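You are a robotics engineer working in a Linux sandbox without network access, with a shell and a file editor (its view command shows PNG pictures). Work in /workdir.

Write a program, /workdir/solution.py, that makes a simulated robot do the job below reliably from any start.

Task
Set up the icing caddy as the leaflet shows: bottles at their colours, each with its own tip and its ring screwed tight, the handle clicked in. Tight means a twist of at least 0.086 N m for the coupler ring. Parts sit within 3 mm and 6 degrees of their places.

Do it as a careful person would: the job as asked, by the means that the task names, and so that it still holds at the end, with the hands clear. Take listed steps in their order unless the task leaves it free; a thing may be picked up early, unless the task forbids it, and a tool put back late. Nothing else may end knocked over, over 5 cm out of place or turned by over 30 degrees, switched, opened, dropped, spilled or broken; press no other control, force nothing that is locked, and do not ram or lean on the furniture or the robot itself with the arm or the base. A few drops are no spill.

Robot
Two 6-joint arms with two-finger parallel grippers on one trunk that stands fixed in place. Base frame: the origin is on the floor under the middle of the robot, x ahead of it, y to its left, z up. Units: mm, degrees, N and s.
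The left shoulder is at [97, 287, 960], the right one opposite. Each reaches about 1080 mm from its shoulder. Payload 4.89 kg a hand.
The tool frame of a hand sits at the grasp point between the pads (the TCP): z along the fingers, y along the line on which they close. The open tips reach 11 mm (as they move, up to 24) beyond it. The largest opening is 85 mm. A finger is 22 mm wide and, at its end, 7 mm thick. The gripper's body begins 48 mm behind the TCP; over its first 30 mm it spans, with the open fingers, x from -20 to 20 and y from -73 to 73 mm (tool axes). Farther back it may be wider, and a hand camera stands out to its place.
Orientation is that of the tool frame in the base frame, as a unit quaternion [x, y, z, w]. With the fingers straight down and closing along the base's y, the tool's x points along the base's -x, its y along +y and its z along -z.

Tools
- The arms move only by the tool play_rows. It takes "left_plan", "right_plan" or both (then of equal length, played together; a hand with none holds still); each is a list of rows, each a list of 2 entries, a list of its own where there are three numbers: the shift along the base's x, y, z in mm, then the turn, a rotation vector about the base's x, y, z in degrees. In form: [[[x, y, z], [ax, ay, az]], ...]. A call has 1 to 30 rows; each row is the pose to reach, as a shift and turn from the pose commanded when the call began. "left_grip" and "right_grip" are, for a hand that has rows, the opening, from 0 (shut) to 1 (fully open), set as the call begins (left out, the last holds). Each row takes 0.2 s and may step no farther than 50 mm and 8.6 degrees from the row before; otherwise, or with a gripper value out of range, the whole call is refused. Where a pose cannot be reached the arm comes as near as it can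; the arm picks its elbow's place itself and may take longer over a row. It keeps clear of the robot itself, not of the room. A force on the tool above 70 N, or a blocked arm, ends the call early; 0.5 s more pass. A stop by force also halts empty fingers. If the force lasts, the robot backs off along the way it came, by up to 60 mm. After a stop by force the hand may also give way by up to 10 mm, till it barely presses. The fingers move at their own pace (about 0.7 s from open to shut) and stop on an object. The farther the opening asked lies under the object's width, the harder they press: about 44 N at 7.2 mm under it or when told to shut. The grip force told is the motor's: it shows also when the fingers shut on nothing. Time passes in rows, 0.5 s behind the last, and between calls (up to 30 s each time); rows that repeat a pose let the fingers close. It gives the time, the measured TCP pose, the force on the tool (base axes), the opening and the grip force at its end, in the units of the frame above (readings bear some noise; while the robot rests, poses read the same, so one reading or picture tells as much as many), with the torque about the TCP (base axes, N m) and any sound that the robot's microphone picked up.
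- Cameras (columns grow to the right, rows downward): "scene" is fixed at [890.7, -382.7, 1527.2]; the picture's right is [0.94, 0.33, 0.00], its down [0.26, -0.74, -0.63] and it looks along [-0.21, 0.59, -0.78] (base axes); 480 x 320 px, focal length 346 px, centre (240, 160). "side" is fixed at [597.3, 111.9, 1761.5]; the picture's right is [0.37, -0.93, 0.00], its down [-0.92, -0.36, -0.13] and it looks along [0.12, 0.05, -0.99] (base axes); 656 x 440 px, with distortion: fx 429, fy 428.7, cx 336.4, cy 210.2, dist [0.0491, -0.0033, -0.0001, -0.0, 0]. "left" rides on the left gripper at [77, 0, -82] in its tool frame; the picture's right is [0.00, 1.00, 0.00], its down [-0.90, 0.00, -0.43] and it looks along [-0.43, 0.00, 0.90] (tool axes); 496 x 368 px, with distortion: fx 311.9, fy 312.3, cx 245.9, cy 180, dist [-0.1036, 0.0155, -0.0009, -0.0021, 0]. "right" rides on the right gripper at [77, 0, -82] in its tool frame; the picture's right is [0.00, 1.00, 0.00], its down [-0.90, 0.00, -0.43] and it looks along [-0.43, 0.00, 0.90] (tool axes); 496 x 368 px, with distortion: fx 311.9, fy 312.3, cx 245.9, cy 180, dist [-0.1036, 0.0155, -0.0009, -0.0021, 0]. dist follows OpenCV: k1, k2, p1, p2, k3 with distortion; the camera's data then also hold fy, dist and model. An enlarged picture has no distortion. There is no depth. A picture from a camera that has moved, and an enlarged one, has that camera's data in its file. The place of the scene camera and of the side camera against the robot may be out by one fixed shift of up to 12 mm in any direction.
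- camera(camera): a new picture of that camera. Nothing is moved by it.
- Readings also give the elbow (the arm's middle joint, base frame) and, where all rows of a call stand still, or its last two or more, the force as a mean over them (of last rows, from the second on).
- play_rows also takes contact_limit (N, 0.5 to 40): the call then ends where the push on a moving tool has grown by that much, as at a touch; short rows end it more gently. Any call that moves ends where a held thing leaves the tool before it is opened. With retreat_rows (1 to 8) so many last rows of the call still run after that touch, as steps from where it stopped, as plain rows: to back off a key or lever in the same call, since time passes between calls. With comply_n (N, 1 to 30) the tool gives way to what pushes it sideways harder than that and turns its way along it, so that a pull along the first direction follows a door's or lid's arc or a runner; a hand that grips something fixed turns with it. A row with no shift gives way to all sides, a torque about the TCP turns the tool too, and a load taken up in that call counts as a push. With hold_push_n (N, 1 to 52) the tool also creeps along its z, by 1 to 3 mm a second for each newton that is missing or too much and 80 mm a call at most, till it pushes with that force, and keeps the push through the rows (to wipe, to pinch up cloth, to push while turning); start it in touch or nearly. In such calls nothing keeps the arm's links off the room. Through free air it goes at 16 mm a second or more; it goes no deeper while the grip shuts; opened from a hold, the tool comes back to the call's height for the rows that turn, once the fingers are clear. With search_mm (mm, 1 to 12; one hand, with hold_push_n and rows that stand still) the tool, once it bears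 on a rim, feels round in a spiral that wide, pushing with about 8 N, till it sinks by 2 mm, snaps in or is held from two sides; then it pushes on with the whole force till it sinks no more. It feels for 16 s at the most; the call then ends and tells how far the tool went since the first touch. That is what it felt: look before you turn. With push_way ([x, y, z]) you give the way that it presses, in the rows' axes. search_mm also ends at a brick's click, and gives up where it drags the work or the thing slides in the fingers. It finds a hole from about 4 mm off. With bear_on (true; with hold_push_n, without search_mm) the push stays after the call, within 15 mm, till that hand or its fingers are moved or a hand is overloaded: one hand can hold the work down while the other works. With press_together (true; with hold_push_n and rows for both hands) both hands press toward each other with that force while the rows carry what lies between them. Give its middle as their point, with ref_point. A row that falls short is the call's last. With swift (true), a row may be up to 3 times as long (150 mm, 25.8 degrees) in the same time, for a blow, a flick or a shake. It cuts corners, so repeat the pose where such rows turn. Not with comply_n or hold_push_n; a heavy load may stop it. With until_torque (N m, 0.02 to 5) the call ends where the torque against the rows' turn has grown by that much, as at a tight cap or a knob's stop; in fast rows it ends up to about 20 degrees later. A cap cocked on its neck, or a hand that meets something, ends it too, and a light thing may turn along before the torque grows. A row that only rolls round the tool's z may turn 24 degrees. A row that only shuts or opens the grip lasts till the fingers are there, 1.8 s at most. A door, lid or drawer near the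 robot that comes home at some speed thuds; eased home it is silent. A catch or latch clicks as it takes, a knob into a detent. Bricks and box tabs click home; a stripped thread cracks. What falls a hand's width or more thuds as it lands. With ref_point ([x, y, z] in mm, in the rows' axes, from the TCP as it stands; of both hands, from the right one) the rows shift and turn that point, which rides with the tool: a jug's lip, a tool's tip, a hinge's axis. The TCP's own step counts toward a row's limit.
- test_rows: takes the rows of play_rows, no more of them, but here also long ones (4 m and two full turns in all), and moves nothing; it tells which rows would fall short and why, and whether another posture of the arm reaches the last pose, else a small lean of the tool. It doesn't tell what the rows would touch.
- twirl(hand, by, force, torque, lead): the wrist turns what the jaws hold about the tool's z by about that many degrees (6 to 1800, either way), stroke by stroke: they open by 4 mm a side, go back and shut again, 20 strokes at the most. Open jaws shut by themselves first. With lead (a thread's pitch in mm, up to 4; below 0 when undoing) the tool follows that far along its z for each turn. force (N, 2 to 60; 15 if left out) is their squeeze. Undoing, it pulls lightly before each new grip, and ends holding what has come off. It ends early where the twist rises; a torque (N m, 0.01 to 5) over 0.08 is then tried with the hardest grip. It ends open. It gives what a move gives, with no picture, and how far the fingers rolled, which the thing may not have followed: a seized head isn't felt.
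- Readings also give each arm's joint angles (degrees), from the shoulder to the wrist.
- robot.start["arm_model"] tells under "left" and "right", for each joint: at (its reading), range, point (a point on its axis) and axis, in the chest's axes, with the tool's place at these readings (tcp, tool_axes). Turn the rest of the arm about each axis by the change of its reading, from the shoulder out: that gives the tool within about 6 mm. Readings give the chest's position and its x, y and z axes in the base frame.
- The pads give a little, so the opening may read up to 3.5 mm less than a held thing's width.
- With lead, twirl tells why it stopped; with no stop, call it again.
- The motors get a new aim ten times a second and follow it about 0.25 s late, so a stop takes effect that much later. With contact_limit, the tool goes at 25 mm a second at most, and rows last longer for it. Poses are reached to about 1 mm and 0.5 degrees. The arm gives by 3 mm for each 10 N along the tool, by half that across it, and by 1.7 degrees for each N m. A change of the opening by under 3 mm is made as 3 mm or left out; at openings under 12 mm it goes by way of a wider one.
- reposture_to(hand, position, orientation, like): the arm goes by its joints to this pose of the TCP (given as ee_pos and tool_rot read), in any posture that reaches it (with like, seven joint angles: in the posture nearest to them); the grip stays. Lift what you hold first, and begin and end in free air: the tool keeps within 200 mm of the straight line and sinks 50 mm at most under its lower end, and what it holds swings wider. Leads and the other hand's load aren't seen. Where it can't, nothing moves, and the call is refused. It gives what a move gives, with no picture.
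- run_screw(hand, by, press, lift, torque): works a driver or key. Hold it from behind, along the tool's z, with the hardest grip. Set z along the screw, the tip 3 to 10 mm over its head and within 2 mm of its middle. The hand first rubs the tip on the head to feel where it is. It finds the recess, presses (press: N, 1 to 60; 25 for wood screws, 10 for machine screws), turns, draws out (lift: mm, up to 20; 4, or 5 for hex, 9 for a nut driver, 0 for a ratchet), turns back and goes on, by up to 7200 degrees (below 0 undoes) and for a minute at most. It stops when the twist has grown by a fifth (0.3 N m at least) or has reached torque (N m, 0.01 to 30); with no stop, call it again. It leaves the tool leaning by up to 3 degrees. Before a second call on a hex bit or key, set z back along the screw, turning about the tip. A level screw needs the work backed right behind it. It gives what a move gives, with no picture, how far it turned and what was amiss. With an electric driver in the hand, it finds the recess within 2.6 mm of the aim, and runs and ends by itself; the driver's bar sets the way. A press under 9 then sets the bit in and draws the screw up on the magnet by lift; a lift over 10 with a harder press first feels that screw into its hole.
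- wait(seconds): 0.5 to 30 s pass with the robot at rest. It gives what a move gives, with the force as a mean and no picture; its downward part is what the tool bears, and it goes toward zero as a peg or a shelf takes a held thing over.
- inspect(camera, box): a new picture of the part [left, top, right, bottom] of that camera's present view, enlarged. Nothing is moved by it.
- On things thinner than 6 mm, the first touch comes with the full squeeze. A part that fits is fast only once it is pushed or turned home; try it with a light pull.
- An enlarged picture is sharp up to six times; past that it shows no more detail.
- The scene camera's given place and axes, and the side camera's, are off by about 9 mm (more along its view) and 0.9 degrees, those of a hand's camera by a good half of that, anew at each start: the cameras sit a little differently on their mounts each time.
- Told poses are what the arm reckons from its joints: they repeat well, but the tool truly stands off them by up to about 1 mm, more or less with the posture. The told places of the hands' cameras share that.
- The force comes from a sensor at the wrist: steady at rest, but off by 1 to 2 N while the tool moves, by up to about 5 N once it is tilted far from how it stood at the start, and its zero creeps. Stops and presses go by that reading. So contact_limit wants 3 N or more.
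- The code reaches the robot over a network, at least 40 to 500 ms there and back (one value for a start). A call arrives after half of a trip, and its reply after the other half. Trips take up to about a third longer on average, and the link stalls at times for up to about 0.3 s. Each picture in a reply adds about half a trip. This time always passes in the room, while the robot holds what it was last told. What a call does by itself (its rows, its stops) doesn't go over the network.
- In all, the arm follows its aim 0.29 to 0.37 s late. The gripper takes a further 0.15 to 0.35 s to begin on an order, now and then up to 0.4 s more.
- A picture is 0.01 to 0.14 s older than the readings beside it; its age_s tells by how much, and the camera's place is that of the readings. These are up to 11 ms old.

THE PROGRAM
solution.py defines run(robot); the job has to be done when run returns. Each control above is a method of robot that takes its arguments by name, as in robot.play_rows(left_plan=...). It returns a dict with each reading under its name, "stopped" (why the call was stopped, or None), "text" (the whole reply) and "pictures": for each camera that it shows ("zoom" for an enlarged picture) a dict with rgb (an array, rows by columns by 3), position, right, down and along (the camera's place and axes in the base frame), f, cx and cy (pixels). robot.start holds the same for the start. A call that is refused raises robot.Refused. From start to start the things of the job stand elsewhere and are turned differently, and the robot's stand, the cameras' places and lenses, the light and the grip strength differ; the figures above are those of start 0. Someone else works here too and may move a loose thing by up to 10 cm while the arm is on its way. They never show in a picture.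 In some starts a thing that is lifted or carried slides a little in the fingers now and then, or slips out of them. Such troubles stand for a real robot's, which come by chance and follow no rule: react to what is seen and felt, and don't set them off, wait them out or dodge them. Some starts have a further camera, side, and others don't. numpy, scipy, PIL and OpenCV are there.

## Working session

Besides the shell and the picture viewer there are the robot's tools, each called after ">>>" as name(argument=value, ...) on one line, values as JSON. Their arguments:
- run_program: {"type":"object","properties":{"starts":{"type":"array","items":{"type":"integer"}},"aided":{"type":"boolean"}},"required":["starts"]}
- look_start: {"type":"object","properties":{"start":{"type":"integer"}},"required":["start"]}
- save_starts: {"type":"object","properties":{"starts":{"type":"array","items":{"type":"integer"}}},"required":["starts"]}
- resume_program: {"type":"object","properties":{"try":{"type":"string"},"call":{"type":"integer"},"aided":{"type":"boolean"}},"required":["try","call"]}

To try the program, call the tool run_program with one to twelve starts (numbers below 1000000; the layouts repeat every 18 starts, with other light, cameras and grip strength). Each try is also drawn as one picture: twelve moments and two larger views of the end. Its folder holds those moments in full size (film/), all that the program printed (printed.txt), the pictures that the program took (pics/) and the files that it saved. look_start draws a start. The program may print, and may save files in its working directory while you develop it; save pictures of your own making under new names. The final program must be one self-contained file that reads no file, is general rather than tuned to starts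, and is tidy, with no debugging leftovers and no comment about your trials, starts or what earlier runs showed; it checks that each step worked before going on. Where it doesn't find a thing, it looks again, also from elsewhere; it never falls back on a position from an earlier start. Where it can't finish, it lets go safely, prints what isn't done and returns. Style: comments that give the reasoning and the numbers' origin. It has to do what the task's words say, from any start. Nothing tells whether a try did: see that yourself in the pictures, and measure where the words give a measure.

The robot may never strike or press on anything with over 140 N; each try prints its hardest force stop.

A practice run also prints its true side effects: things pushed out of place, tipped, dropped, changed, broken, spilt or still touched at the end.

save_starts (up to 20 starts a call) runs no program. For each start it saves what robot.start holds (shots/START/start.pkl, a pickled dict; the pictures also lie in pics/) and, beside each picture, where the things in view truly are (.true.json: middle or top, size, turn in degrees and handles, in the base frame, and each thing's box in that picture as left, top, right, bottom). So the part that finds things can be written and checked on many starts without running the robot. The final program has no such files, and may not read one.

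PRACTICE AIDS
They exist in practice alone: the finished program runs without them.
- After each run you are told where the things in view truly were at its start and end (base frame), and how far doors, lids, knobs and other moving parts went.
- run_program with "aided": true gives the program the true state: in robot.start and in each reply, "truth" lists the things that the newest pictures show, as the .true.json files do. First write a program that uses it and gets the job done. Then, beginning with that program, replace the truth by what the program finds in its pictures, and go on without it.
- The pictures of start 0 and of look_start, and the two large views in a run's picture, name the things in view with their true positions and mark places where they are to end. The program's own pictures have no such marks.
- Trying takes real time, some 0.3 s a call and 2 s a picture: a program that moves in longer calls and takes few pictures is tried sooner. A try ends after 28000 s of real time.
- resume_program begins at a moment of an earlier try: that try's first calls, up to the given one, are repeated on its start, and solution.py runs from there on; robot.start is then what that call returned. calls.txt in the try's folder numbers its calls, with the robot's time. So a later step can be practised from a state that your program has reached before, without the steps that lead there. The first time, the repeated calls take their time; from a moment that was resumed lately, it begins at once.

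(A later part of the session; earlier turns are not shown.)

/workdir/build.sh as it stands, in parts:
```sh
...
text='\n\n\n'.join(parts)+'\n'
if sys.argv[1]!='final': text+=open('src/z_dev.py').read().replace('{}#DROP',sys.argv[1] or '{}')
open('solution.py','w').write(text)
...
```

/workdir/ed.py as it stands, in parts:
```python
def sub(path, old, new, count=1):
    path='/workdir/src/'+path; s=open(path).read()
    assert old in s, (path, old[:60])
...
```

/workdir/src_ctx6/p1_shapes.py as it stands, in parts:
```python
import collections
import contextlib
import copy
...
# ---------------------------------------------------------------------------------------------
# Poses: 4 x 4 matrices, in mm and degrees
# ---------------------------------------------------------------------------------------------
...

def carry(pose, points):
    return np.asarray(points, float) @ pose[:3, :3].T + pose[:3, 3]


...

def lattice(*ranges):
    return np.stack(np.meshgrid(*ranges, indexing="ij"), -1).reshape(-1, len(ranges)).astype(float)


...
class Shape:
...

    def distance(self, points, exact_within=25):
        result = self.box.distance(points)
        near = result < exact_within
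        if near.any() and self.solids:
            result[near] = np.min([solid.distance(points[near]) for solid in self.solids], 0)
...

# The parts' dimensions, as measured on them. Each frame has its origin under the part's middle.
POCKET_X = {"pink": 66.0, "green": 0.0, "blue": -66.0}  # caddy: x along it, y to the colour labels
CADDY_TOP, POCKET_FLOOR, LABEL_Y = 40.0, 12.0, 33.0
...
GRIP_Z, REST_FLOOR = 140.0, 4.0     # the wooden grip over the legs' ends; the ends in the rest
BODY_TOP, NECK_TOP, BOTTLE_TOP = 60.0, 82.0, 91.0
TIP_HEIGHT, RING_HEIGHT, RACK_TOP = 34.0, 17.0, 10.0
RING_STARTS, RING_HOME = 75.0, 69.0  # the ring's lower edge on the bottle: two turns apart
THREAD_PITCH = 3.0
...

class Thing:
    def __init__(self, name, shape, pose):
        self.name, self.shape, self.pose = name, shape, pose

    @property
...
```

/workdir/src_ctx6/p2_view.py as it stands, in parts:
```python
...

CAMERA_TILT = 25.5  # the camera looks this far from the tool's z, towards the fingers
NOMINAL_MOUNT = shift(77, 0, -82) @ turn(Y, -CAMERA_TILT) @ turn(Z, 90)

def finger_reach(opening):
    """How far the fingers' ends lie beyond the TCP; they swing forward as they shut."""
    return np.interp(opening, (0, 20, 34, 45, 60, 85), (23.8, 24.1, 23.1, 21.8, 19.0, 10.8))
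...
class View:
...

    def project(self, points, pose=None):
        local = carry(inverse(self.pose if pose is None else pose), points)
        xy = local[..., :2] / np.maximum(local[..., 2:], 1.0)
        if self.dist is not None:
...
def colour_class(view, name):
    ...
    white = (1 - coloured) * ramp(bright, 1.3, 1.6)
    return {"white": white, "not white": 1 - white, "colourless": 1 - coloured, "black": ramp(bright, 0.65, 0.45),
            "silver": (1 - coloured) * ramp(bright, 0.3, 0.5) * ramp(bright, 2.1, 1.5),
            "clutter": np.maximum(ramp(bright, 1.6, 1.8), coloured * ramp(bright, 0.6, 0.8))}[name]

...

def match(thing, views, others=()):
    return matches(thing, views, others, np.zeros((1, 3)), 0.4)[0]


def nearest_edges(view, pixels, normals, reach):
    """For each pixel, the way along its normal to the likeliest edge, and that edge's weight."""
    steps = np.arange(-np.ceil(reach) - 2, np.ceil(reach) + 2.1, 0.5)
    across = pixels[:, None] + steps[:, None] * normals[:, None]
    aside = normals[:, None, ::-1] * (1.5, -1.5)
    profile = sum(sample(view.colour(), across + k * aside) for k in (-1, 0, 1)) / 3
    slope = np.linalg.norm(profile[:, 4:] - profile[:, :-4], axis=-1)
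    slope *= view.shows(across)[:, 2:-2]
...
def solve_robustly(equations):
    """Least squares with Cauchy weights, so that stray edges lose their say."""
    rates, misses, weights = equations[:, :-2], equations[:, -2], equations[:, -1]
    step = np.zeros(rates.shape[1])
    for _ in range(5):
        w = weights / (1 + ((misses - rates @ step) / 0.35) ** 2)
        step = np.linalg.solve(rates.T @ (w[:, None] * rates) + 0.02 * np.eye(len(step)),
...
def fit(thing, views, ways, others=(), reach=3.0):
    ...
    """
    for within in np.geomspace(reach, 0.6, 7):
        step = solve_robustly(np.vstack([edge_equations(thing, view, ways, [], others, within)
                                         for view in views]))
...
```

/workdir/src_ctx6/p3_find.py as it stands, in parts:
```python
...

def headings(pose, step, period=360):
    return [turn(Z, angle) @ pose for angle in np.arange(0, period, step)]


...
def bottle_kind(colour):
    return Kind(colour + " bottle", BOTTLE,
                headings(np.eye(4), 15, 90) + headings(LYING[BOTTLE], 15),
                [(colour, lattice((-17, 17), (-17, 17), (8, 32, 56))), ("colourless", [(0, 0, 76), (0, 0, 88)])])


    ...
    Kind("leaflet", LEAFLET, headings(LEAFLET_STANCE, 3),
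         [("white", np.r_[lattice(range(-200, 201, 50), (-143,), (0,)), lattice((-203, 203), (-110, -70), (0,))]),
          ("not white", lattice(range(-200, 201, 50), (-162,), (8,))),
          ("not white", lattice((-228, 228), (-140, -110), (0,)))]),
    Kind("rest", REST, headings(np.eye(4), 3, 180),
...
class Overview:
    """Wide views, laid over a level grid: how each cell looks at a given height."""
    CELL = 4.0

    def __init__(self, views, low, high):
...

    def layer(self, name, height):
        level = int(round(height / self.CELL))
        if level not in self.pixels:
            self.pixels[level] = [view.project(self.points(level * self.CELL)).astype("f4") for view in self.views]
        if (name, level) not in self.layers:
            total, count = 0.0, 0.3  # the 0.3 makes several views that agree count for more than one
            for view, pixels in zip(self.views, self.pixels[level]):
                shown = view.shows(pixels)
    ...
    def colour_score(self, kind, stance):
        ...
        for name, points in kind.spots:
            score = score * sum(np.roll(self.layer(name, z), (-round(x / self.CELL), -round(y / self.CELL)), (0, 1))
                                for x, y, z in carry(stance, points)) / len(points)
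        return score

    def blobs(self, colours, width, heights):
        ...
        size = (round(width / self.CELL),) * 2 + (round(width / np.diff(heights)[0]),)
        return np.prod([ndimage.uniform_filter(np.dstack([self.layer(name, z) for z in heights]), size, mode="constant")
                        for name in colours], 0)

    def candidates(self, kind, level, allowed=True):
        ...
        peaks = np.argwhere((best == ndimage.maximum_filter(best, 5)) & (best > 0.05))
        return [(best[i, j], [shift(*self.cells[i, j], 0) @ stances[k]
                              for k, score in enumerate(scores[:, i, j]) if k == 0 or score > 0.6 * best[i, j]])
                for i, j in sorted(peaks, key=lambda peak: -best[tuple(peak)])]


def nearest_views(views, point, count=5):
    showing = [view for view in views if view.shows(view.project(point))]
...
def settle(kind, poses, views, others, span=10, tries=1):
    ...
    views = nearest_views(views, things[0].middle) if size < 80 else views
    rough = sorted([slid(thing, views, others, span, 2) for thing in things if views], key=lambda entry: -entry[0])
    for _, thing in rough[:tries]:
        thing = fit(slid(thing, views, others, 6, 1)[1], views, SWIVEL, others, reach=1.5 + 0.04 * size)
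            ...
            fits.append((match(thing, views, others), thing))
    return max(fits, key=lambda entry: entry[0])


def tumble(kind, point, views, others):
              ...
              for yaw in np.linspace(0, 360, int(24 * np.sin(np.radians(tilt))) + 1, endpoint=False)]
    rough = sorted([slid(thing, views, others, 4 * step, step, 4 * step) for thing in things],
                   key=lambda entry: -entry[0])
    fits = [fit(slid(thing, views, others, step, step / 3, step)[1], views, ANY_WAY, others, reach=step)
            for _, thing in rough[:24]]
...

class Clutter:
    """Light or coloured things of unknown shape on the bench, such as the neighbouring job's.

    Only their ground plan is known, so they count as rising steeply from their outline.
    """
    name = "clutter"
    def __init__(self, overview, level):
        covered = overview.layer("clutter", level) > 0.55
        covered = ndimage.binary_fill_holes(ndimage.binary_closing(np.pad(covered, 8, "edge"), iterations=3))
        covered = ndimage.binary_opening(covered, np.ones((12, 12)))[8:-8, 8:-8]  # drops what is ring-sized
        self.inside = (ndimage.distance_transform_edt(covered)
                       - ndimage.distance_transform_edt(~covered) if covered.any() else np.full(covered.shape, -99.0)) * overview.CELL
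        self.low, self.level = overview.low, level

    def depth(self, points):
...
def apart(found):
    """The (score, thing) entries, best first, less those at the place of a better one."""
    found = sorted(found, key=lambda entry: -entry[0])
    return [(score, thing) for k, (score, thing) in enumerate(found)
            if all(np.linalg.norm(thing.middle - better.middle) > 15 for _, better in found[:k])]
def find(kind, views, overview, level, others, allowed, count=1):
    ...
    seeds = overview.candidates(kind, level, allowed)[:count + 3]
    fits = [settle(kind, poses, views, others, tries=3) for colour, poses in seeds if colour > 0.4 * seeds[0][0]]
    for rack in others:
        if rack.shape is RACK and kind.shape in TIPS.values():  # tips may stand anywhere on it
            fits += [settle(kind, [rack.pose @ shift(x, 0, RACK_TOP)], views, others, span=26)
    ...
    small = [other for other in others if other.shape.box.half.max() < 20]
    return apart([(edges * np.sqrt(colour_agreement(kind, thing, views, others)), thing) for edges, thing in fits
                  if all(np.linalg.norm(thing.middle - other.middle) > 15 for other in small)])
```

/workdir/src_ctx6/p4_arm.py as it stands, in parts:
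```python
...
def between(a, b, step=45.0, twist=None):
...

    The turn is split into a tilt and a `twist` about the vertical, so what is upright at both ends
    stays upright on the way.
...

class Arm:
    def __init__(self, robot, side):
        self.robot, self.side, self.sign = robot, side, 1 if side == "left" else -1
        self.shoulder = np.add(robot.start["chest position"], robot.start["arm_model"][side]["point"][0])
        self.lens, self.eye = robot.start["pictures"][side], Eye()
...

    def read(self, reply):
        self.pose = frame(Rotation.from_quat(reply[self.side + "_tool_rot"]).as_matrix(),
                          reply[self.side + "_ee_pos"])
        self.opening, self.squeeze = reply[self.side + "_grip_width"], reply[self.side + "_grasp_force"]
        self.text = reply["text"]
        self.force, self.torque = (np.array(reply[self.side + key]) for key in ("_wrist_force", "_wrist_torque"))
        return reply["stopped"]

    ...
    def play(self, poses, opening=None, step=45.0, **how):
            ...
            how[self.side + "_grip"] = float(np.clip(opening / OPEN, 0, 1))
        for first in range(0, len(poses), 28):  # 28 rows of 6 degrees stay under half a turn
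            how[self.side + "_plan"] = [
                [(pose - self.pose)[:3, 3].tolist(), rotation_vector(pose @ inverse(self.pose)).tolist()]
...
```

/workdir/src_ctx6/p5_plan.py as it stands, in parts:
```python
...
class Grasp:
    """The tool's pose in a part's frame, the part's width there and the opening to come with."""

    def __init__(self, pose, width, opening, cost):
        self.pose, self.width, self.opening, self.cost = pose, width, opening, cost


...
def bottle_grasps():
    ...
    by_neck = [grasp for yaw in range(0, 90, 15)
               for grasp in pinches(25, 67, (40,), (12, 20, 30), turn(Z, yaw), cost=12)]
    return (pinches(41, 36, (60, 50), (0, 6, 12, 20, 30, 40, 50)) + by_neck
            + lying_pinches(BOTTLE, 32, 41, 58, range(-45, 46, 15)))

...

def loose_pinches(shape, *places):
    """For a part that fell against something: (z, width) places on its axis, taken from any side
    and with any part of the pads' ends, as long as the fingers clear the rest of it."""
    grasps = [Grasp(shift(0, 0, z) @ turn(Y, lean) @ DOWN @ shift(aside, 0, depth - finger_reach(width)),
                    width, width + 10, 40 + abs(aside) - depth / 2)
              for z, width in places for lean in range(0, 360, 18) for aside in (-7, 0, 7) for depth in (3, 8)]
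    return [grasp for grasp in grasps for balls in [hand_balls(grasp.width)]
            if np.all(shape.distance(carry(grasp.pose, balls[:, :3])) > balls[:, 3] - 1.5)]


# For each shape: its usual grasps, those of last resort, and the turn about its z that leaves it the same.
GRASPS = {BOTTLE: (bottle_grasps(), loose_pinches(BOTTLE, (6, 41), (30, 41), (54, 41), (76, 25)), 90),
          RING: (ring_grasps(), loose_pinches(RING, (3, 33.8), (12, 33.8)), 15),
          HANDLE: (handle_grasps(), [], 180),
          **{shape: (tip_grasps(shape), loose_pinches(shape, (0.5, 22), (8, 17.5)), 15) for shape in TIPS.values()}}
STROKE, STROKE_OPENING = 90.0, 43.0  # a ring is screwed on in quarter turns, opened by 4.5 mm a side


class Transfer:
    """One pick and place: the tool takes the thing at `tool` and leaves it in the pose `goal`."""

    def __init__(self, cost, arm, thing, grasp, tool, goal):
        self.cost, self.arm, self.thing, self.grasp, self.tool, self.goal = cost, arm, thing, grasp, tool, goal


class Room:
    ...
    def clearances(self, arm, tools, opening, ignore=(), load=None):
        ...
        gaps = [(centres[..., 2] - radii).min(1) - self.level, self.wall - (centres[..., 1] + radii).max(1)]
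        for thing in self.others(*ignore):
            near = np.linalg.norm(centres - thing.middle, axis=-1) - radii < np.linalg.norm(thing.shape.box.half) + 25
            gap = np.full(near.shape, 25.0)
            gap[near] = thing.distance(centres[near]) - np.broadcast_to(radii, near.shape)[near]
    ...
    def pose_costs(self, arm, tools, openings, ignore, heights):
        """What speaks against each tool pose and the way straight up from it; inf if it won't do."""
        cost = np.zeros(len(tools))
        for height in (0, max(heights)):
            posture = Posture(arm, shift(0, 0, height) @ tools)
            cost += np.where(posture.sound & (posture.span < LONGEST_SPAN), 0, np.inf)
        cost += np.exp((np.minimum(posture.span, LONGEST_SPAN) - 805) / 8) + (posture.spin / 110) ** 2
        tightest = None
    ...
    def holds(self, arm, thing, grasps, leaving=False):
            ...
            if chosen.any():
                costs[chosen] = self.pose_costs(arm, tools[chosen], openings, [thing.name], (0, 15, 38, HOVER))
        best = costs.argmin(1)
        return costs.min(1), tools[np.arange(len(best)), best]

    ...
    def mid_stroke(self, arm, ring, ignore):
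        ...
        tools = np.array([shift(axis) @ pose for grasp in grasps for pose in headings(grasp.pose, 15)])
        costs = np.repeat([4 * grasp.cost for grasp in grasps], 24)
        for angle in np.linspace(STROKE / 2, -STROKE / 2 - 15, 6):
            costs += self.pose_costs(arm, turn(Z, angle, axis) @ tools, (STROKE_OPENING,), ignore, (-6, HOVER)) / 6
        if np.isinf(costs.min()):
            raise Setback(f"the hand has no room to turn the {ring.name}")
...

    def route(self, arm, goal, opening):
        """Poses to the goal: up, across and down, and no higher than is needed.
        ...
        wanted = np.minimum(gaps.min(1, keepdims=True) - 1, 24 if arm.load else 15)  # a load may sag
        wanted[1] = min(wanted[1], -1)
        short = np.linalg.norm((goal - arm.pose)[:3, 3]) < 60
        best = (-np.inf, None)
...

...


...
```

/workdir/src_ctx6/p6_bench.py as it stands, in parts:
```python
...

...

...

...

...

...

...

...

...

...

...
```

```bash
cd /workdir && cat > /tmp/e1.py <<'EOF'
import sys; sys.path.insert(0,'/workdir')
from ed import sub, between

# ---- p1
sub('p1_shapes.py','import collections\n','''"""Sets up the icing caddy as its leaflet shows: bottles, tips, rings, handle.

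Everything is found with the cameras on the hands, which are first calibrated on the fingers and on
the caddy. Each thing has a measured model: its colours tell roughly where it is, its edges exactly.
The left arm does the work; the right one only hands over parts that the left can't take well.
Each step is checked by sight or touch. After a setback, such as a slip or a thing that was moved,
the bench is surveyed again and the work goes on with the leaflet's first step that isn't complete.

Units are mm, degrees and N.
"""

import collections
''')
sub('p1_shapes.py','# Poses: 4 x 4 matrices, in mm and degrees','# Poses, as 4 x 4 matrices')
sub('p1_shapes.py','''def lattice(*ranges):
''','''def lattice(*ranges):
    """Every combination of one value from each range, a row each."""
''')
sub('p1_shapes.py','''def carry(pose, points):
''','''def carry(pose, points):
    """Points given in the pose's own frame, in the frame that the pose is given in."""
''')
sub('p1_shapes.py','''    def distance(self, points, exact_within=25):
        result = self.box.distance(points)
''','''    def distance(self, points, exact_within=25):
        """Farther off than `exact_within`, the distance to the box will do and is much cheaper."""
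        result = self.box.distance(points)
''')
sub('p1_shapes.py',"""# The parts' dimensions, as measured on them. Each frame has its origin under the part's middle.
""","""# The parts' dimensions, measured in enlarged pictures. Each frame's origin is under the part's middle.
""")
sub('p1_shapes.py','''class Thing:
''','''class Thing:
    """A shape at a pose."""

''')

# ---- p2
sub('p2_view.py','''CAMERA_TILT = 25.5  # the camera looks this far from the tool's z, towards the fingers
NOMINAL_MOUNT''','''# From the robot's description: the camera's place, and how far it looks from the tool's z to the fingers.
CAMERA_TILT = 25.5
NOMINAL_MOUNT''')
sub('p2_view.py','''    """How far the fingers' ends lie beyond the TCP; they swing forward as they shut."""''',
 '''    """How far the fingers' ends lie beyond the TCP, felt on a flat top; they swing forward as they shut."""''')
sub('p2_view.py','''    return {"white": white, "not white": 1 - white, "colourless": 1 - coloured, "black": ramp(bright, 0.65, 0.45),
            "silver"''','''    return {"white": white, "not white": 1 - white, "colourless": 1 - coloured,
            "black": ramp(bright, 0.65, 0.45),
            "silver"''')
sub('p2_view.py','''    def project(self, points, pose=None):
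''','''    def project(self, points, pose=None):
        """The points' pixels, by OpenCV's lens model."""
''')
sub('p2_view.py','''def match(thing, views, others=()):
''','''def match(thing, views, others=()):
    """Mean edge evidence for the thing just where it is."""
''')
sub('p2_view.py','''    """For each pixel, the way along its normal to the likeliest edge, and that edge's weight."""
''','''    """For each pixel, the way along its normal to the likeliest edge, and that edge's weight.

    A parabola through the steepest three samples places the edge to a part of a pixel. A step of
    0.08 of the bench's grey, about twice the grain, gets half weight.
    """
''')
sub('p2_view.py','''    """Least squares with Cauchy weights, so that stray edges lose their say."""
''','''    """Least squares with Cauchy weights, so that stray edges lose their say.

    A little damping keeps still whatever the pictures don't determine.
    """
''')
sub('p2_view.py','''    for within in np.geomspace(reach, 0.6, 7):
''','''    for within in np.geomspace(reach, 0.6, 7) if views else ():
''')

# ---- p3
sub('p3_find.py','''def headings(pose, step, period=360):
''','''def headings(pose, step, period=360):
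    """The pose turned about the vertical in steps; a symmetric thing repeats after `period`."""
''')
sub('p3_find.py','''    return Kind(colour + " bottle", BOTTLE,
                headings(np.eye(4), 15, 90) + headings(LYING[BOTTLE], 15),
                [(colour, lattice((-17, 17), (-17, 17), (8, 32, 56))), ("colourless", [(0, 0, 76), (0, 0, 88)])])
''','''    body, neck = lattice((-17, 17), (-17, 17), (8, 32, 56)), [(0, 0, 76), (0, 0, 88)]
    return Kind(colour + " bottle", BOTTLE, headings(np.eye(4), 15, 90) + headings(LYING[BOTTLE], 15),
                [(colour, body), ("colourless", neck)])
''')
sub('p3_find.py','''         [("white", np.r_[lattice(range(-200, 201, 50), (-143,), (0,)), lattice((-203, 203), (-110, -70), (0,))]),
''','''         [("white", np.r_[lattice(range(-200, 201, 50), (-143,), (0,)),
                          lattice((-203, 203), (-110, -70), (0,))]),
''')
sub('p3_find.py','''    CELL = 4.0
''','''    CELL = 4.0  # three or four pixels of a wide view, and a fifth of the smallest part's width
''')
sub('p3_find.py','''    def layer(self, name, height):
        level = int(round(height / self.CELL))
        if level not in self.pixels:
            self.pixels[level] = [view.project(self.points(level * self.CELL)).astype("f4") for view in self.views]
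''','''    def layer(self, name, height):
        """How much each cell at that height looks like the named colour, over all views of it."""
        level = int(round(height / self.CELL))
        if level not in self.pixels:
            points = self.points(level * self.CELL)
            self.pixels[level] = [view.project(points).astype("f4") for view in self.views]
''')
sub('p3_find.py','''            score = score * sum(np.roll(self.layer(name, z), (-round(x / self.CELL), -round(y / self.CELL)), (0, 1))
                                for x, y, z in carry(stance, points)) / len(points)
''','''            moved = (np.roll(self.layer(name, z), (-round(x / self.CELL), -round(y / self.CELL)), (0, 1))
                     for x, y, z in carry(stance, points))
            score = score * sum(moved) / len(points)
''')
sub('p3_find.py','''        return np.prod([ndimage.uniform_filter(np.dstack([self.layer(name, z) for z in heights]), size, mode="constant")
                        for name in colours], 0)
''','''        stacks = [np.dstack([self.layer(name, z) for z in heights]) for name in colours]
        return np.prod([ndimage.uniform_filter(stack, size, mode="constant") for stack in stacks], 0)
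''')
sub('p3_find.py','''        return [(best[i, j], [shift(*self.cells[i, j], 0) @ stances[k]
                              for k, score in enumerate(scores[:, i, j]) if k == 0 or score > 0.6 * best[i, j]])
''','''        return [(best[i, j], [shift(*self.cells[i, j], 0) @ stance for k, stance in enumerate(stances)
                              if k == 0 or scores[k, i, j] > 0.6 * best[i, j]])
''')
sub('p3_find.py','''    rough = sorted([slid(thing, views, others, span, 2) for thing in things if views], key=lambda entry: -entry[0])
''','''    rough = best_first([slid(thing, views, others, span, 2) for thing in things if views])
''')
sub('p3_find.py','''    return max(fits, key=lambda entry: entry[0])
''','''    return best_first(fits)[0]
''')
sub('p3_find.py','''    rough = sorted([slid(thing, views, others, 4 * step, step, 4 * step) for thing in things],
                   key=lambda entry: -entry[0])
''','''    rough = best_first([slid(thing, views, others, 4 * step, step, 4 * step) for thing in things])
''')
sub('p3_find.py','''def nearest_views(views''','''def best_first(found):
    """Sorts (score, thing) entries."""
    return sorted(found, key=lambda entry: -entry[0])


def nearest_views(views''')
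sub('p3_find.py','''    found = sorted(found, key=lambda entry: -entry[0])
    return [(score''','''    found = best_first(found)
    return [(score''')
sub('p3_find.py','''        covered = overview.layer("clutter", level) > 0.55
        covered = ndimage.binary_fill_holes(ndimage.binary_closing(np.pad(covered, 8, "edge"), iterations=3))
        covered = ndimage.binary_opening(covered, np.ones((12, 12)))[8:-8, 8:-8]  # drops what is ring-sized
        self.inside = (ndimage.distance_transform_edt(covered)
                       - ndimage.distance_transform_edt(~covered) if covered.any() else np.full(covered.shape, -99.0)) * overview.CELL
        self.low, self.level = overview.low, level
''','''        covered = overview.layer("clutter", level) > 0.55
        covered = ndimage.binary_fill_holes(ndimage.binary_closing(np.pad(covered, 8, "edge"), iterations=3))
        covered = ndimage.binary_opening(covered, np.ones((12, 12)))[8:-8, 8:-8]  # drops what is ring-sized
        self.inside, self.low, self.level = depth_inside(covered), overview.low, level
''')
sub('p3_find.py','''class Clutter:
''','''def depth_inside(covered):
    """For each cell of the grid, how many mm it lies inside the covered area; below 0 outside it."""
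    if not covered.any():
        return np.full(covered.shape, -400.0)
    return Overview.CELL * (ndimage.distance_transform_edt(covered) - ndimage.distance_transform_edt(~covered))


class Clutter:
''')
sub('p3_find.py','''    Only their ground plan is known, so they count as rising steeply from their outline.
''','''    Only their ground plan is known, so they count as rising steeply from their outline, 3 mm for
    each mm, to as high as the leaflet, the tallest thing on the bench.
''')
sub('p3_find.py','''    fits = [settle(kind, poses, views, others, tries=3) for colour, poses in seeds if colour > 0.4 * seeds[0][0]]
''','''    fits = [settle(kind, poses, views, others, tries=3)
            for colour, poses in seeds if colour > 0.4 * seeds[0][0]]
''')
sub('p3_find.py','''    return apart([(edges * np.sqrt(colour_agreement(kind, thing, views, others)), thing) for edges, thing in fits
                  if all(''','''    return apart([(edges * np.sqrt(colour_agreement(kind, thing, views, others)), thing)
                  for edges, thing in fits
                  if all(''')

# ---- p4
sub('p4_arm.py','''        self.text = reply["text"]
        self.force, self.torque = (np.array(reply[self.side + key]) for key in ("_wrist_force", "_wrist_torque"))
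''','''        self.force, self.torque = (np.array(reply[f"{self.side}_wrist_{key}"]) for key in ("force", "torque"))
        self.heard = "heard" in reply["text"]
''')
sub('p4_arm.py','''    def read(self, reply):
''','''    def read(self, reply):
        """Takes over a reply's readings; returns why its call was stopped, or None."""
''')
sub('p4_arm.py','''class Arm:
''','''class Arm:
    """One arm's moves and readings, and the pictures of its hand."""

''')
sub('p4_arm.py','''        for first in range(0, len(poses), 28):  # 28 rows of 6 degrees stay under half a turn
''','''        for first in range(0, len(poses), 28):  # a call takes 30 rows; 28 stay under half a turn
''')
sub('p4_arm.py','''    The turn is split into a tilt''','''    That is inside a row's limits of 50 mm and 8.6 degrees, with room for the arm's lag.
    The turn is split into a tilt''')
sub('p7_job.py','"heard" in arm.text','arm.heard')
EOF
python /tmp/e1.py && sed -n 50,66p src/p4_arm.py
```

```text
        straight = unit(wrist - arm.shoulder)
        elbow = (arm.shoulder + along[:, None] * straight
                 + np.sqrt(UPPER_ARM ** 2 - along ** 2)[:, None] * np.cross(straight, left))
        self.spin = np.degrees(np.arctan2((np.cross(x, link) * z).sum(1), -(x * link).sum(1)))
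        # With the tool nearly along the elbow's axis, the wrist would have to flip.
        self.sound = (abs(self.spin) < SPIN_LIMIT) & (abs((z * left).sum(1)) < 0.88) & (self.span > 330)
        # The joints' housings and the forearm, as balls of 55 mm radius.
        self.balls = np.stack([centre, centre + 25 * link, corner, corner - 15 * aside, wrist + 12 * aside]
                              + [wrist + share * (elbow - wrist) for share in (0.2, 0.4, 0.7, 1)], 1)


def between(a, b, step=45.0, twist=None):
    """Poses from a (left out) to b, at most `step` mm and 6 degrees apart.

    That is inside a row's limits of 50 mm and 8.6 degrees, with room for the arm's lag.
    The turn is split into a tilt and a `twist` about the vertical, so what is upright at both ends
    stays upright on the way.
```

```bash
cd /workdir && cat > /tmp/e2.py <<'EOF'
import sys; sys.path.insert(0,'/workdir')
from ed import sub, between
sub('p4_arm.py','''    That is inside a row's limits of 50 mm and 8.6 degrees, with room for the arm's lag.
    The turn is split into a tilt and a `twist` about the vertical, so what is upright at both ends
    stays upright on the way.
''','''    That keeps inside a row's limits of 50 mm and 8.6 degrees. The turn is split into a tilt and a
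    `twist` about the vertical, so what is upright at both ends stays upright on the way.
''')
# ---- p5
sub('p5_plan.py','''    """The tool's pose in a part's frame, the part's width there and the opening to come with."""
''','''    """The tool's pose in a part's frame, the part's width there and the opening to come with.

    Costs only rank the choices: 1 is about as bad as a lean of 20 degrees.
    """
''')
between('p5_plan.py','def loose_pinches','STROKE, STROKE_OPENING','''def loose_pinches(shape, *places):
    """Grasps of last resort, for a part that fell against something.

    It is taken at (z, width) places on its axis, from any side and with any part of the pads' ends,
    as long as the fingers clear the rest of it.
    """
    grasps = [Grasp(shift(0, 0, z) @ turn(Y, lean) @ DOWN @ shift(aside, 0, depth - finger_reach(width)),
                    width, width + 10, 40 + abs(aside) - depth / 2)
              for (z, width), lean, aside, depth
              in itertools.product(places, range(0, 360, 18), (-7, 0, 7), (3, 8))]
    return [grasp for grasp in grasps for balls in [hand_balls(grasp.width)]
            if np.all(shape.distance(carry(grasp.pose, balls[:, :3])) > balls[:, 3] - 1.5)]


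# For each shape: its usual grasps, those of last resort, and a turn about its z that leaves it the same.
GRASPS = {BOTTLE: (bottle_grasps(), loose_pinches(BOTTLE, (6, 41), (30, 41), (54, 41), (76, 25)), 90),
          RING: (ring_grasps(), loose_pinches(RING, (3, 33.8), (12, 33.8)), 15),
          HANDLE: (handle_grasps(), [], 180),
          **{shape: (tip_grasps(shape), loose_pinches(shape, (0.5, 22), (8, 17.5)), 15)
             for shape in TIPS.values()}}
''')
sub('p5_plan.py','''        self.cost, self.arm, self.thing, self.grasp, self.tool, self.goal = cost, arm, thing, grasp, tool, goal
''','''        self.cost, self.arm, self.thing = cost, arm, thing
        self.grasp, self.tool, self.goal = grasp, tool, goal
        self.origin = None  # where the thing was as the fingers shut
        self.weight = None  # the wrist's upward force with the thing hanging free
''')
sub('p5_plan.py','''        for thing in self.others(*ignore):
            near = np.linalg.norm(centres - thing.middle, axis=-1) - radii < np.linalg.norm(thing.shape.box.half) + 25
''','''        for thing in self.others(*ignore):  # gaps of over 25 mm needn't be known exactly
            size = np.linalg.norm(thing.shape.box.half)
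            near = np.linalg.norm(centres - thing.middle, axis=-1) - radii < size + 25
''')
sub('p5_plan.py','''        """What speaks against each tool pose and the way straight up from it; inf if it won't do."""
''','''        """What speaks against each tool pose and the way straight up from it; inf if it won't do.

        The cost rises steeply over the last 20 mm of the arm's reach, where it follows its aim less
        well, and as a gap falls under 4 mm, which is about twice the error of a place.
        """
''')
sub('p5_plan.py','''                costs[chosen] = self.pose_costs(arm, tools[chosen], openings, [thing.name], (0, 15, 38, HOVER))
''','''                costs[chosen] = self.pose_costs(arm, tools[chosen], openings, [thing.name],
                                                (0, 15, 38, HOVER))
''')
sub('p5_plan.py','''        costs = np.repeat([4 * grasp.cost for grasp in grasps], 24)
        for angle in np.linspace(STROKE / 2, -STROKE / 2 - 15, 6):
            costs += self.pose_costs(arm, turn(Z, angle, axis) @ tools, (STROKE_OPENING,), ignore, (-6, HOVER)) / 6
''','''        costs = np.repeat([4 * grasp.cost for grasp in grasps], len(tools) // len(grasps))
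        costs += np.mean([self.pose_costs(arm, turn(Z, angle, axis) @ tools, (STROKE_OPENING,), ignore,
                                          (RING_HOME - RING_STARTS, HOVER))
                          for angle in np.linspace(STROKE / 2, -STROKE / 2 - 15, 6)], 0)
''')
sub('p5_plan.py','''        wanted[1] = min(wanted[1], -1)
''','''        wanted[1] = min(wanted[1], -1)  # the wall has its margin in it already
''')
sub('p5_plan.py','''            a, b = (shift(0, 0, max(height - gap, 0)) @ end for end, height, gap in zip(ends, pair, gaps[0]))
            poses = self.tucked_in(arm, between(arm.pose, a, 15) + between(a, b, 15, twist) + between(b, goal, 15))
''','''            a, b = (shift(0, 0, max(height - gap, 0)) @ end for end, height, gap in zip(ends, pair, gaps[0]))
            poses = between(arm.pose, a, 15) + between(a, b, 15, twist) + between(b, goal, 15)
            poses = self.tucked_in(arm, poses)
''')
sub('p5_plan.py','''        cost = self.pose_costs(arm, tools, (OPEN,), (), (0, -15)) + np.linalg.norm(eyes - thing.middle, axis=1) / 50
''','''        cost = self.pose_costs(arm, tools, (OPEN,), (), (0, -15))
        cost += np.linalg.norm(eyes - thing.middle, axis=1) / 50
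''')
sub('p5_plan.py','''    twist = 2 * np.degrees(np.arctan2(*Rotation.from_matrix((goal @ inverse(arm.pose))[:3, :3]).as_quat()[2:]))
''','''    _, _, z, w = Rotation.from_matrix((goal @ inverse(arm.pose))[:3, :3]).as_quat()
    twist = 2 * np.degrees(np.arctan2(z, w))
''')
sub('p5_plan.py','''def release_opening(grasp):
''','''def release_opening(grasp):
    """5.5 mm a side frees the part and still fits between its neighbours."""
''')

# ---- p6
sub('p6_bench.py','''STATIONS = [(700, 330, 1080, 10, 0), (850, 340, 1050, 65, 5), (820, 300, 1040, 5, 5), (800, 130, 1040, -10, 5),
            (760, -30, 1030, -20, 10), (660, -30, 1070, -10, 0), (680, 160, 1080, 0, 0)]
''','''STATIONS = [(700, 330, 1080, 10, 0), (850, 340, 1050, 65, 5), (820, 300, 1040, 5, 5),
            (800, 130, 1040, -10, 5), (760, -30, 1030, -20, 10), (660, -30, 1070, -10, 0),
            (680, 160, 1080, 0, 0)]
# Views from the right hand that differ enough for the room to blur away behind its fingers.
RIGHT_STATIONS = [(650, -100, 1060, 0, 0), (720, -100, 1060, 25, 0), (790, -100, 1060, 10, 0),
                  (700, -100, 1060, 50, 0), (640, -100, 1060, 35, 0)]
''')
sub('p6_bench.py','''        views = self.wide_views(arm, [shift(aside + station[:3]) @ looking(*station[3:]) for station in STATIONS])
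''','''        views = self.wide_views(arm, [shift(aside + spot[:3]) @ looking(*spot[3:]) for spot in STATIONS])
''')
sub('p6_bench.py','''    def find_caddy(self, overview):
''','''    def calibrate_right(self):
        """The right hand only sets parts down on the bench, and for that its fingers are gauge enough."""
        self.park(self.left)
        self.calibrate(self.wide_views(self.right, [shift(spot[:3]) @ looking(*spot[3:])
                                                    for spot in RIGHT_STATIONS]))

    def find_caddy(self, overview):
''')
sub('p6_bench.py','''        """Straight up to where nothing on the bench is in the way."""
''','''        """Straight up to about the hands' starting height, where nothing on the bench is in the way."""
''')
sub('p6_bench.py','''    def move_caddy(self, caddy):
''','''    def move_caddy(self, caddy):
        """The caddy stands loose; what sits in it goes along."""
''')
sub('p6_bench.py','''    def unoccupied(self, overview, *names):
''','''    def unoccupied(self, overview, *names):
        """The cells that no known thing, but for the named ones, stands on."""
''')
sub('p6_bench.py','''        if kind.name in self.things:
            allowed &=''','''        if kind.name in self.things:  # someone may have moved it by up to 100 mm
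            allowed &=''')
sub('p6_bench.py','''            found = find(kinds(name)[0], views, overview, self.level, self.others(), self.unoccupied(overview))
''','''            upright = kinds(name)[0]
            found = find(upright, views, overview, self.level, self.others(), self.unoccupied(overview))
'''.replace('upright','kind'))
sub('p6_bench.py','''            self.ground = np.vstack([carry(thing.pose, thing.shape.bounds)[:, :2] for thing in self.others("leaflet")])
''','''            self.ground = np.vstack([carry(thing.pose, thing.shape.bounds)[:, :2]
                                     for thing in self.others("leaflet")])
''')
sub('p6_bench.py','''    def find_handle(self, views):
''','''    def find_handle(self, views):
        """The handle stands in the two holes of its rest."""
''')
sub('p6_bench.py','''        if match(handle, views, self.others()) > 0.3:''','''        if match(handle, views, self.others()) > FOUND:''')
sub('p6_bench.py','''        if match(caddy, views, self.others("caddy")) < 0.3:''','''        if match(caddy, views, self.others("caddy")) < FOUND:''')
sub('p6_bench.py','''        return (ndimage.distance_transform_edt(1 - inside) - ndimage.distance_transform_edt(inside)) * overview.CELL
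''','''        return -depth_inside(inside > 0)
''')
between('p6_bench.py','    def find_small','    def find_stray','''    def find_small(self, name, overview):
        """A ring or tip is too small in the wide views to be sure of, so likely ones get a closer look."""
        self.things.pop(name, None)
        others, views = self.others(), overview.views
        overview = overview.without(others)
        allowed = self.unoccupied(overview) & self.open_ground(overview, kinds(name)[0].shape)
        found = [entry for kind in kinds(name)
                 for entry in find(kind, views, overview, self.level, others, allowed, count=4)]
        for _, thing in apart(found)[:5]:
            self.things[name] = thing
            close, base = self.close_views(self.left, thing, 2, margin=22), np.r_[thing.middle[:2], self.level]
            levels = (0, RACK_TOP) if self.things["rack"].distance(base[None])[0] < 12 else (0,)
            fits = []
            for kind in kinds(name):
                poses = [shift(base + level * Z) @ stance for level in levels for stance in kind.stances]
                edges, thing = settle(kind, poses, close, others, span=14, tries=6)
                agreement = colour_agreement(kind, thing, close, others, skip=("busy", "calm"))
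                fits.append((edges * np.sqrt(agreement), thing))
            score, self.things[name] = best_first(fits)[0]
            if score > FOUND:
                return
            del self.things[name]

    def stray_places(self, name, overview):
        """Places on or beside other things where the part's colour and unexplained edges show."""
        shape, others, colour = kinds(name)[0].shape, self.others(), name.split()[0]
        large = [thing for thing in others if thing.shape in (CADDY, RACK, REST, BOTTLE, HANDLE)]
        openings = Thing("openings", CADDY_OPENINGS, self.things["caddy"].pose)
        overview = overview.without([thing for thing in others if thing not in large], large + [openings])
        colours, width = {BOTTLE: ([colour], 54), RING: (["white", "busy"], 20)}.get(
            shape, ([colour, "busy"], 20))
        heights = self.level + np.arange(8, 125, 8)  # up to the top of a bottle in the caddy
        points = np.stack([overview.points(z) for z in heights], 2)
        gap = np.min([thing.distance(points) for thing in others], 0)
        score = (overview.blobs(colours, width, heights) * self.open_ground(overview, shape)[..., None]
                 * (gap > 3) * (gap < shape.box.half.max() + 8))
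        peaks = (score == ndimage.maximum_filter(score, (9, 9, 7))) & (score > 0.1)
        return list(points[peaks][np.argsort(-score[peaks])])

''')
sub('p6_bench.py','''        resting = find(kind, overview.views, overview, self.level + CADDY_TOP, self.others(), over_caddy)
''','''        found = find(kind, overview.views, overview, self.level + CADDY_TOP, self.others(), over_caddy)
        on_caddy = [thing.middle for score, thing in found if score > FOUND]
''')
sub('p6_bench.py','''        for point in [thing.middle for score, thing in resting if score > FOUND] + places[:2] + seats + places[2:6]:
''','''        for point in on_caddy + places[:2] + seats + places[2:6]:
''')
sub('p6_bench.py','''        fits = tumble(kind, point, self.close_views(self.left, self.things[name], 3, margin=26), others)
        del self.things[name]
        if fits and apart(fits)[0][0] > FOUND_ANY_WAY:
            self.things[name] = apart(fits)[0][1]
''','''        views = self.close_views(self.left, self.things[name], 3, margin=26)
        fits = best_first(tumble(kind, point, views, others))
        del self.things[name]
        if fits and fits[0][0] > FOUND_ANY_WAY:
            self.things[name] = fits[0][1]
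''')
sub('p6_bench.py','''    def travel(self, arm, goal, opening=None, within=3.0):
''','''    def travel(self, arm, goal, opening=None, within=3.0):
        """One arm goes to the goal by a clear route, while the other is parked."""
''')
sub('p6_bench.py','''        offset = offsets[np.argmax(matches(thing, [view], others, offsets, slack=0.9) - 0.004 * np.hypot(*offsets.T[:2]))]
''','''        scores = matches(thing, [view], others, offsets, slack=0.9)
        offset = offsets[np.argmax(scores - 0.004 * np.linalg.norm(offsets, axis=1))]  # the nearer of equals
''')
sub('p6_bench.py','''        spots = []
        while len(spots)''','''        spots = []
        while len(spots)''')

# ---- p7
sub('p7_job.py','''            _log('  stroke', stroke, rotation_vector(arm.pose @ inverse(start))[2].round(1), 'F', arm.force, 'T', idle, arm.torque[2], 'g', arm.squeeze)
''','')
sub('p7_job.py','''        _log('  ring high', round(high, 1))
''','')
sub('p7_job.py','''            _log('     twist', round(arm.torque[2] - idle, 3), 'at', round(heading(arm.pose[:3, 0]), 1), arm.force)
''','')
sub('p7_job.py','''            _log('     back', round(arm.torque[2] - idle, 3), 'at', round(heading(arm.pose[:3, 0]), 1))
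''','')
sub('p7_job.py','''            options = [(0, swung.at(turn(along, roll, grip) @ swung.pose)) for roll in np.arange(-4, 4.1, 0.25)]
''','''            options = [(0, swung.at(turn(along, roll, grip) @ swung.pose))
                       for roll in np.arange(-4, 4.1, 0.25)]
''')
sub('p7_job.py','''            bench.park(self.left)
            bench.calibrate(bench.wide_views(transfer.arm, [
                shift(x, -100, 1060) @ looking(yaw, 0) for x, yaw in ((650, 0), (720, 25), (790, 10), (700, 50), (640, 35))]))
''','''            bench.calibrate_right()
''')
EOF
python /tmp/e2.py; for f in src/p*.py; do awk -v f=$f 'length>110{print f":"NR": "length}' $f; done | tr '\n' ' '; grep -n "heading(" src/p*.py; grep -n "within=" src/p*.py
```

```text
src/p3_find.py:203: 111 src/p6_bench.py:220: 111 src/p1_shapes.py:67:def heading(v):
src/p1_shapes.py:190:    def distance(self, points, exact_within=25):
src/p1_shapes.py:288:    def distance(self, points, exact_within=25):
src/p3_find.py:225:    def distance(self, points, exact_within=None):
src/p4_arm.py:116:    def go(self, poses, opening=None, step=45.0, within=3.0):
src/p6_bench.py:273:    def travel(self, arm, goal, opening=None, within=3.0):
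src/p6_bench.py:276:        arm.go(self.route(arm, goal, arm.opening if opening is None else opening), opening, within=within)
src/p7_job.py:43:        arm.go([shift(0, 0, HOVER - 10) @ tool], within=0.8)
src/p7_job.py:45:            arm.go([tool], within=0.6)
src/p7_job.py:108:            arm.go([shift(0, 0, entry) @ tool], within=0.4)
src/p7_job.py:179:            arm.go(self.arc(arm, tool, axis, STROKE / 2, 5.5), within=0.6)
```

```bash
cd /workdir && cat > /tmp/e3.py <<'EOF'
import sys; sys.path.insert(0,'/workdir')
from ed import sub, between
sub('p1_shapes.py','''def heading(v):
    return np.degrees(np.arctan2(v[1], v[0]))


''','')
sub('z_dev.py','''def _pose(p):''','''def heading(v): return np.degrees(np.arctan2(v[1], v[0]))
def _pose(p):''')
sub('z_dev.py','''def print(*a):
''','''def print(*a):
    import sys, traceback
    if sys.exception() is not None and not isinstance(sys.exception(), Setback): _print(traceback.format_exc()[-900:]); _log(traceback.format_exc())
''')
sub('z_dev.py','class _Stuck(Exception)','class _Stuck(BaseException)')
sub('p3_find.py','''    return Overview.CELL * (ndimage.distance_transform_edt(covered) - ndimage.distance_transform_edt(~covered))
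''','''    cells = ndimage.distance_transform_edt(covered) - ndimage.distance_transform_edt(~covered)
    return cells * Overview.CELL
''')
sub('p6_bench.py','''            close, base = self.close_views(self.left, thing, 2, margin=22), np.r_[thing.middle[:2], self.level]
''','''            close = self.close_views(self.left, thing, 2, margin=22)
            base = np.r_[thing.middle[:2], self.level]
''')
sub('p6_bench.py','def travel(self, arm, goal, opening=None, within=3.0):','def travel(self, arm, goal, opening=None):')
sub('p6_bench.py',', opening, within=within)',', opening)')
sub('p6_bench.py','''            kind = kinds(name)[0]
            found = find(kind, views, overview, self.level, self.others(), self.unoccupied(overview))
''','''            allowed = self.unoccupied(overview)
            found = find(kinds(name)[0], views, overview, self.level, self.others(), allowed)
''')

sub('p7_job.py','''MOST_SETBACKS, MOST_DETOURS = 24, 16
''','''MOST_SETBACKS, MOST_DETOURS = 24, 16  # about two for each of the ten parts, so that the work ends
''')
sub('p7_job.py','''class Job:
''','''class Job:
    """The steps of the work, and what is done so far."""

''')
sub('p7_job.py','''    def take(self, transfer):
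''','''    def take(self, transfer):
        """Looks at the thing once more from just above, as it may have been moved, and lifts it."""
''')
sub('p7_job.py','''    def come_down(self, arm, tool, name):
''','''    def come_down(self, arm, tool, name):
        """Straight down round the thing, feeling for 5 N; the force reads up to 2 N off in motion."""
''')
sub('p7_job.py','''        if not -4 < arm.opening - width < 2.5 or arm.squeeze < 5:
''','''        if not -4 < arm.opening - width < 2.5 or arm.squeeze < 5:  # the pads give by up to 3.5 mm
''')
sub('p7_job.py','''    def check_hold(self, arm):
''','''    def check_hold(self, arm):
        """Emptied fingers go on to the opening that was asked, and there they stop squeezing."""
''')
sub('p7_job.py','''        aside = 3.5 if arm.load.shape is HANDLE else 1.5
''','''        aside = 3.5 if arm.load.shape is HANDLE else 1.5  # the legs' ends are far from the fingers
''')
sub('p7_job.py','''    def set_down(self, arm, goal):
''','''    def set_down(self, arm, goal):
        """Leaves the load on the bench, or the handle in its rest."""
''')
sub('p7_job.py','''    def seat(self, arm, goal):
''','''    def seat(self, arm, goal):
        """Puts the load into its place, lets go and looks whether it has stayed there."""
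''')
sub('p7_job.py','''        """Pushes the handle home, tries it with a light pull and leaves it without strain."""
''','''        """Pushes the handle home, tries it with a light pull and leaves it without strain.

        Push fits take up to 45 N, so the push ends at the click or at 55 N.
        """
''')
between('p7_job.py','    def screw(self','    def arc(self','''    def screw(self, name):
        """Turns the ring down its thread, stroke by stroke, until it is tight."""
        arm, bench, bottle = self.left, self.bench, SEATS[name][0]
        before = bench.things[name]
        tool = bench.mid_stroke(arm, before, [name, bottle, tip_of(bottle)])
        bench.travel(arm, shift(0, 0, HOVER) @ tool, STROKE_OPENING)
        bench.refit(arm, "caddy", SWIVEL + RISE)
        ring = bench.refit(arm, name)
        tool, axis = shift(ring.middle - before.middle) @ tool, ring.pose[:3, 3]
        self.come_down(arm, tool, name)
        for stroke in range(11):  # the thread is two turns long, which is eight strokes
            arm.go(self.arc(arm, tool, axis, STROKE / 2, 5.5), within=0.6)
            self.close_on(arm, ring, RING_WIDTH)
            idle, start = arm.torque[2], arm.pose
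            # The stop takes 0.35 s to act, so the rows get short before the ring can be home.
            stopped = arm.play(self.arc(arm, tool, axis, -STROKE / 2, 5 if stroke < 7 else 2, THREAD_PITCH),
                               until_torque=0.06)
            twist = self.tighten(arm, axis, idle) if stopped else 0.0
            sunk = shift(0, 0, THREAD_PITCH * rotation_vector(arm.pose @ inverse(start))[2] / 360)
            tool, bench.things[name] = sunk @ tool, ring.at(sunk @ bench.things[name].pose)
            arm.grip(STROKE_OPENING)
            if twist > TIGHT_ENOUGH:
                break
        arm.go(self.arc(arm, tool, axis, 0, 5.5))
        arm.go([shift(0, 0, HOVER) @ arm.pose], step=12)
        # A ring that is cocked on its thread gets stiff too, but it stays high on the neck.
        home = bench.refit(arm, bottle).pose @ shift(0, 0, RING_HOME)
        bench.things[name] = ring.at(shift(0, 0, bench.things[name].pose[2, 3] - home[2, 3]) @ home)
        high = bench.refit(arm, name, RISE).pose[2, 3] - home[2, 3]
        if twist <= TIGHT_ENOUGH or high > THREAD_PITCH:
            raise Setback(f"the {name} didn't screw down")
        self.tight.add(name)
        print(f"The ring on the {bottle} is tight, at {twist:.2f} N m.")

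''')
sub('p7_job.py','''        """Goes on degree by degree till the standing twist is enough, then eases off."""
''','''        """Goes on in small steps till the standing twist is enough, eases off and returns that twist."""
''')
sub('p7_job.py','''        for _ in range(4):
            arm.nudge(turn(Z, 1, axis))
        return twist > 0.7 * TIGHT
''','''        for _ in range(4):  # the arm and the pads are wound up, and would jerk as the fingers open
            arm.nudge(turn(Z, 1, axis))
        return twist
''')
sub('p7_job.py','''TIGHT = 0.16  # N m: about twice what the task asks, and half of what turns the loose caddy
''','''TIGHT = 0.16  # N m: about twice the 0.086 that the task asks, and half of what turns the loose caddy
TIGHT_ENOUGH = 0.112  # if the pads slip sooner: 0.086 and three tenths more for the sensor's error
''')
sub('p7_job.py','''        """Brings one of the parts to its place, or nearer to it."""
''','''        """Brings one of the parts to its place, or nearer to it.

        A way that costs under 25 has room all round and is taken at once; over 35, it is so tight or
        so far out that it pays to set the part down elsewhere first.
        """
''')
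between('p7_job.py','    def let_go','',"""    def let_go(self, arm):
        \"\"\"What the hand still holds goes back to where it was taken from; then the hand rises.

        Each stage is tried, whatever became of the one before.
        \"\"\"
        with contextlib.suppress(Exception):
            if arm.load:
                self.check_hold(arm)
                self.set_down(arm, self.transfer.origin)
        with contextlib.suppress(Exception):
            if arm.load:  # with no way back, it is lowered onto whatever is under it
                self.check_hold(arm)
                arm.feel(shift(0, 0, self.bench.level - arm.pose[2, 3]) @ arm.pose, 5)
        arm.load = None
        with contextlib.suppress(Exception):
            if arm.squeeze > 3 or arm.opening < 10:
                arm.grip(arm.opening + 10)
            self.bench.rise(arm)


def run(robot):
    job = Job(robot)
    for _ in range(MOST_SETBACKS):
        try:
            job.work()
            break
        except Exception as setback:  # whatever it was, no hand may be left holding something
            print(f"Setback: {setback}.")
            job.let_go(job.left)
            job.let_go(job.right)
    for arm in (job.left, job.right):
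        with contextlib.suppress(Setback, robot.Refused):
            job.bench.park(arm)
    left_over = job.left_to_do(SEATS)
    print("Not done: " + ", ".join(left_over) + "." if left_over else "The caddy is set up.")
""")
sub('p1_shapes.py','''TIP_HEIGHT, RING_HEIGHT, RACK_TOP = 34.0, 17.0, 10.0
''','''TIP_HEIGHT, RACK_TOP = 34.0, 10.0
BODY_WIDTH, NECK_WIDTH, RING_WIDTH, TIP_WIDTH = 41.0, 25.0, 33.8, 17.5  # where the fingers take them
''')
sub('p1_shapes.py','''BODY_TOP, NECK_TOP, BOTTLE_TOP = 60.0, 82.0, 91.0
TIP_HEIGHT, RACK_TOP = 34.0, 10.0
''','''NECK_TOP, TIP_HEIGHT, RACK_TOP = 82.0, 34.0, 10.0
''')
s=open('/workdir/src/p5_plan.py').read()
s=s.replace('pinches(25, 67','pinches(NECK_WIDTH, 67').replace('pinches(41, 36','pinches(BODY_WIDTH, 36').replace('BOTTLE, 32, 41,','BOTTLE, 32, BODY_WIDTH,')
s=s.replace('33.8','RING_WIDTH').replace('17.5','TIP_WIDTH')
s=s.replace('''GRASPS = {BOTTLE: (bottle_grasps(), loose_pinches(BOTTLE, (6, 41), (30, 41), (54, 41), (76, 25)), 90),''',
'''GRASPS = {BOTTLE: (bottle_grasps(),
                   loose_pinches(BOTTLE, *[(z, BODY_WIDTH) for z in (6, 30, 54)], (76, NECK_WIDTH)), 90),''')
open('/workdir/src/p5_plan.py','w').write(s)
EOF
python /tmp/e3.py; for f in src/p*.py; do awk -v f=$f 'length>110{print f":"NR": "length}' $f; done | tr '\n' ' '
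./build.sh final
python - <<'EOF'
import ast,collections,re
src=open('/workdir/solution.py').read(); t=ast.parse(src)
names=collections.Counter(re.findall(r'[A-Za-z_][A-Za-z_0-9]*',src))
for n in ast.walk(t):
    if isinstance(n,(ast.FunctionDef,ast.ClassDef)) and names[n.name]<2: print('unused def',n.name)
    if isinstance(n,ast.Name) and isinstance(n.ctx,ast.Store) and names[n.id]<2: print('unused var',n.id)
    if isinstance(n,ast.Attribute) and isinstance(n.ctx,ast.Store) and names[n.attr]<2: print('unused attr',n.attr)
for f in ast.walk(t):
    if isinstance(f,ast.FunctionDef):
        used={n.id for n in ast.walk(f) if isinstance(n,ast.Name) and isinstance(n.ctx,ast.Load)}
        for a in f.args.args:
            if a.arg not in used and a.arg!='self': print('unused arg',f.name,a.arg)
        for n in ast.walk(f):
            if isinstance(n,ast.Name) and isinstance(n.ctx,ast.Store) and n.id not in used and n.id!='_': print('unused local',f.name,n.id)
EOF
```

```text
2018 solution.py
unused def run
unused arg edges eye
unused arg distance exact_within
```

```bash
cd /workdir && ./build.sh
```

```text
2158 solution.py
```

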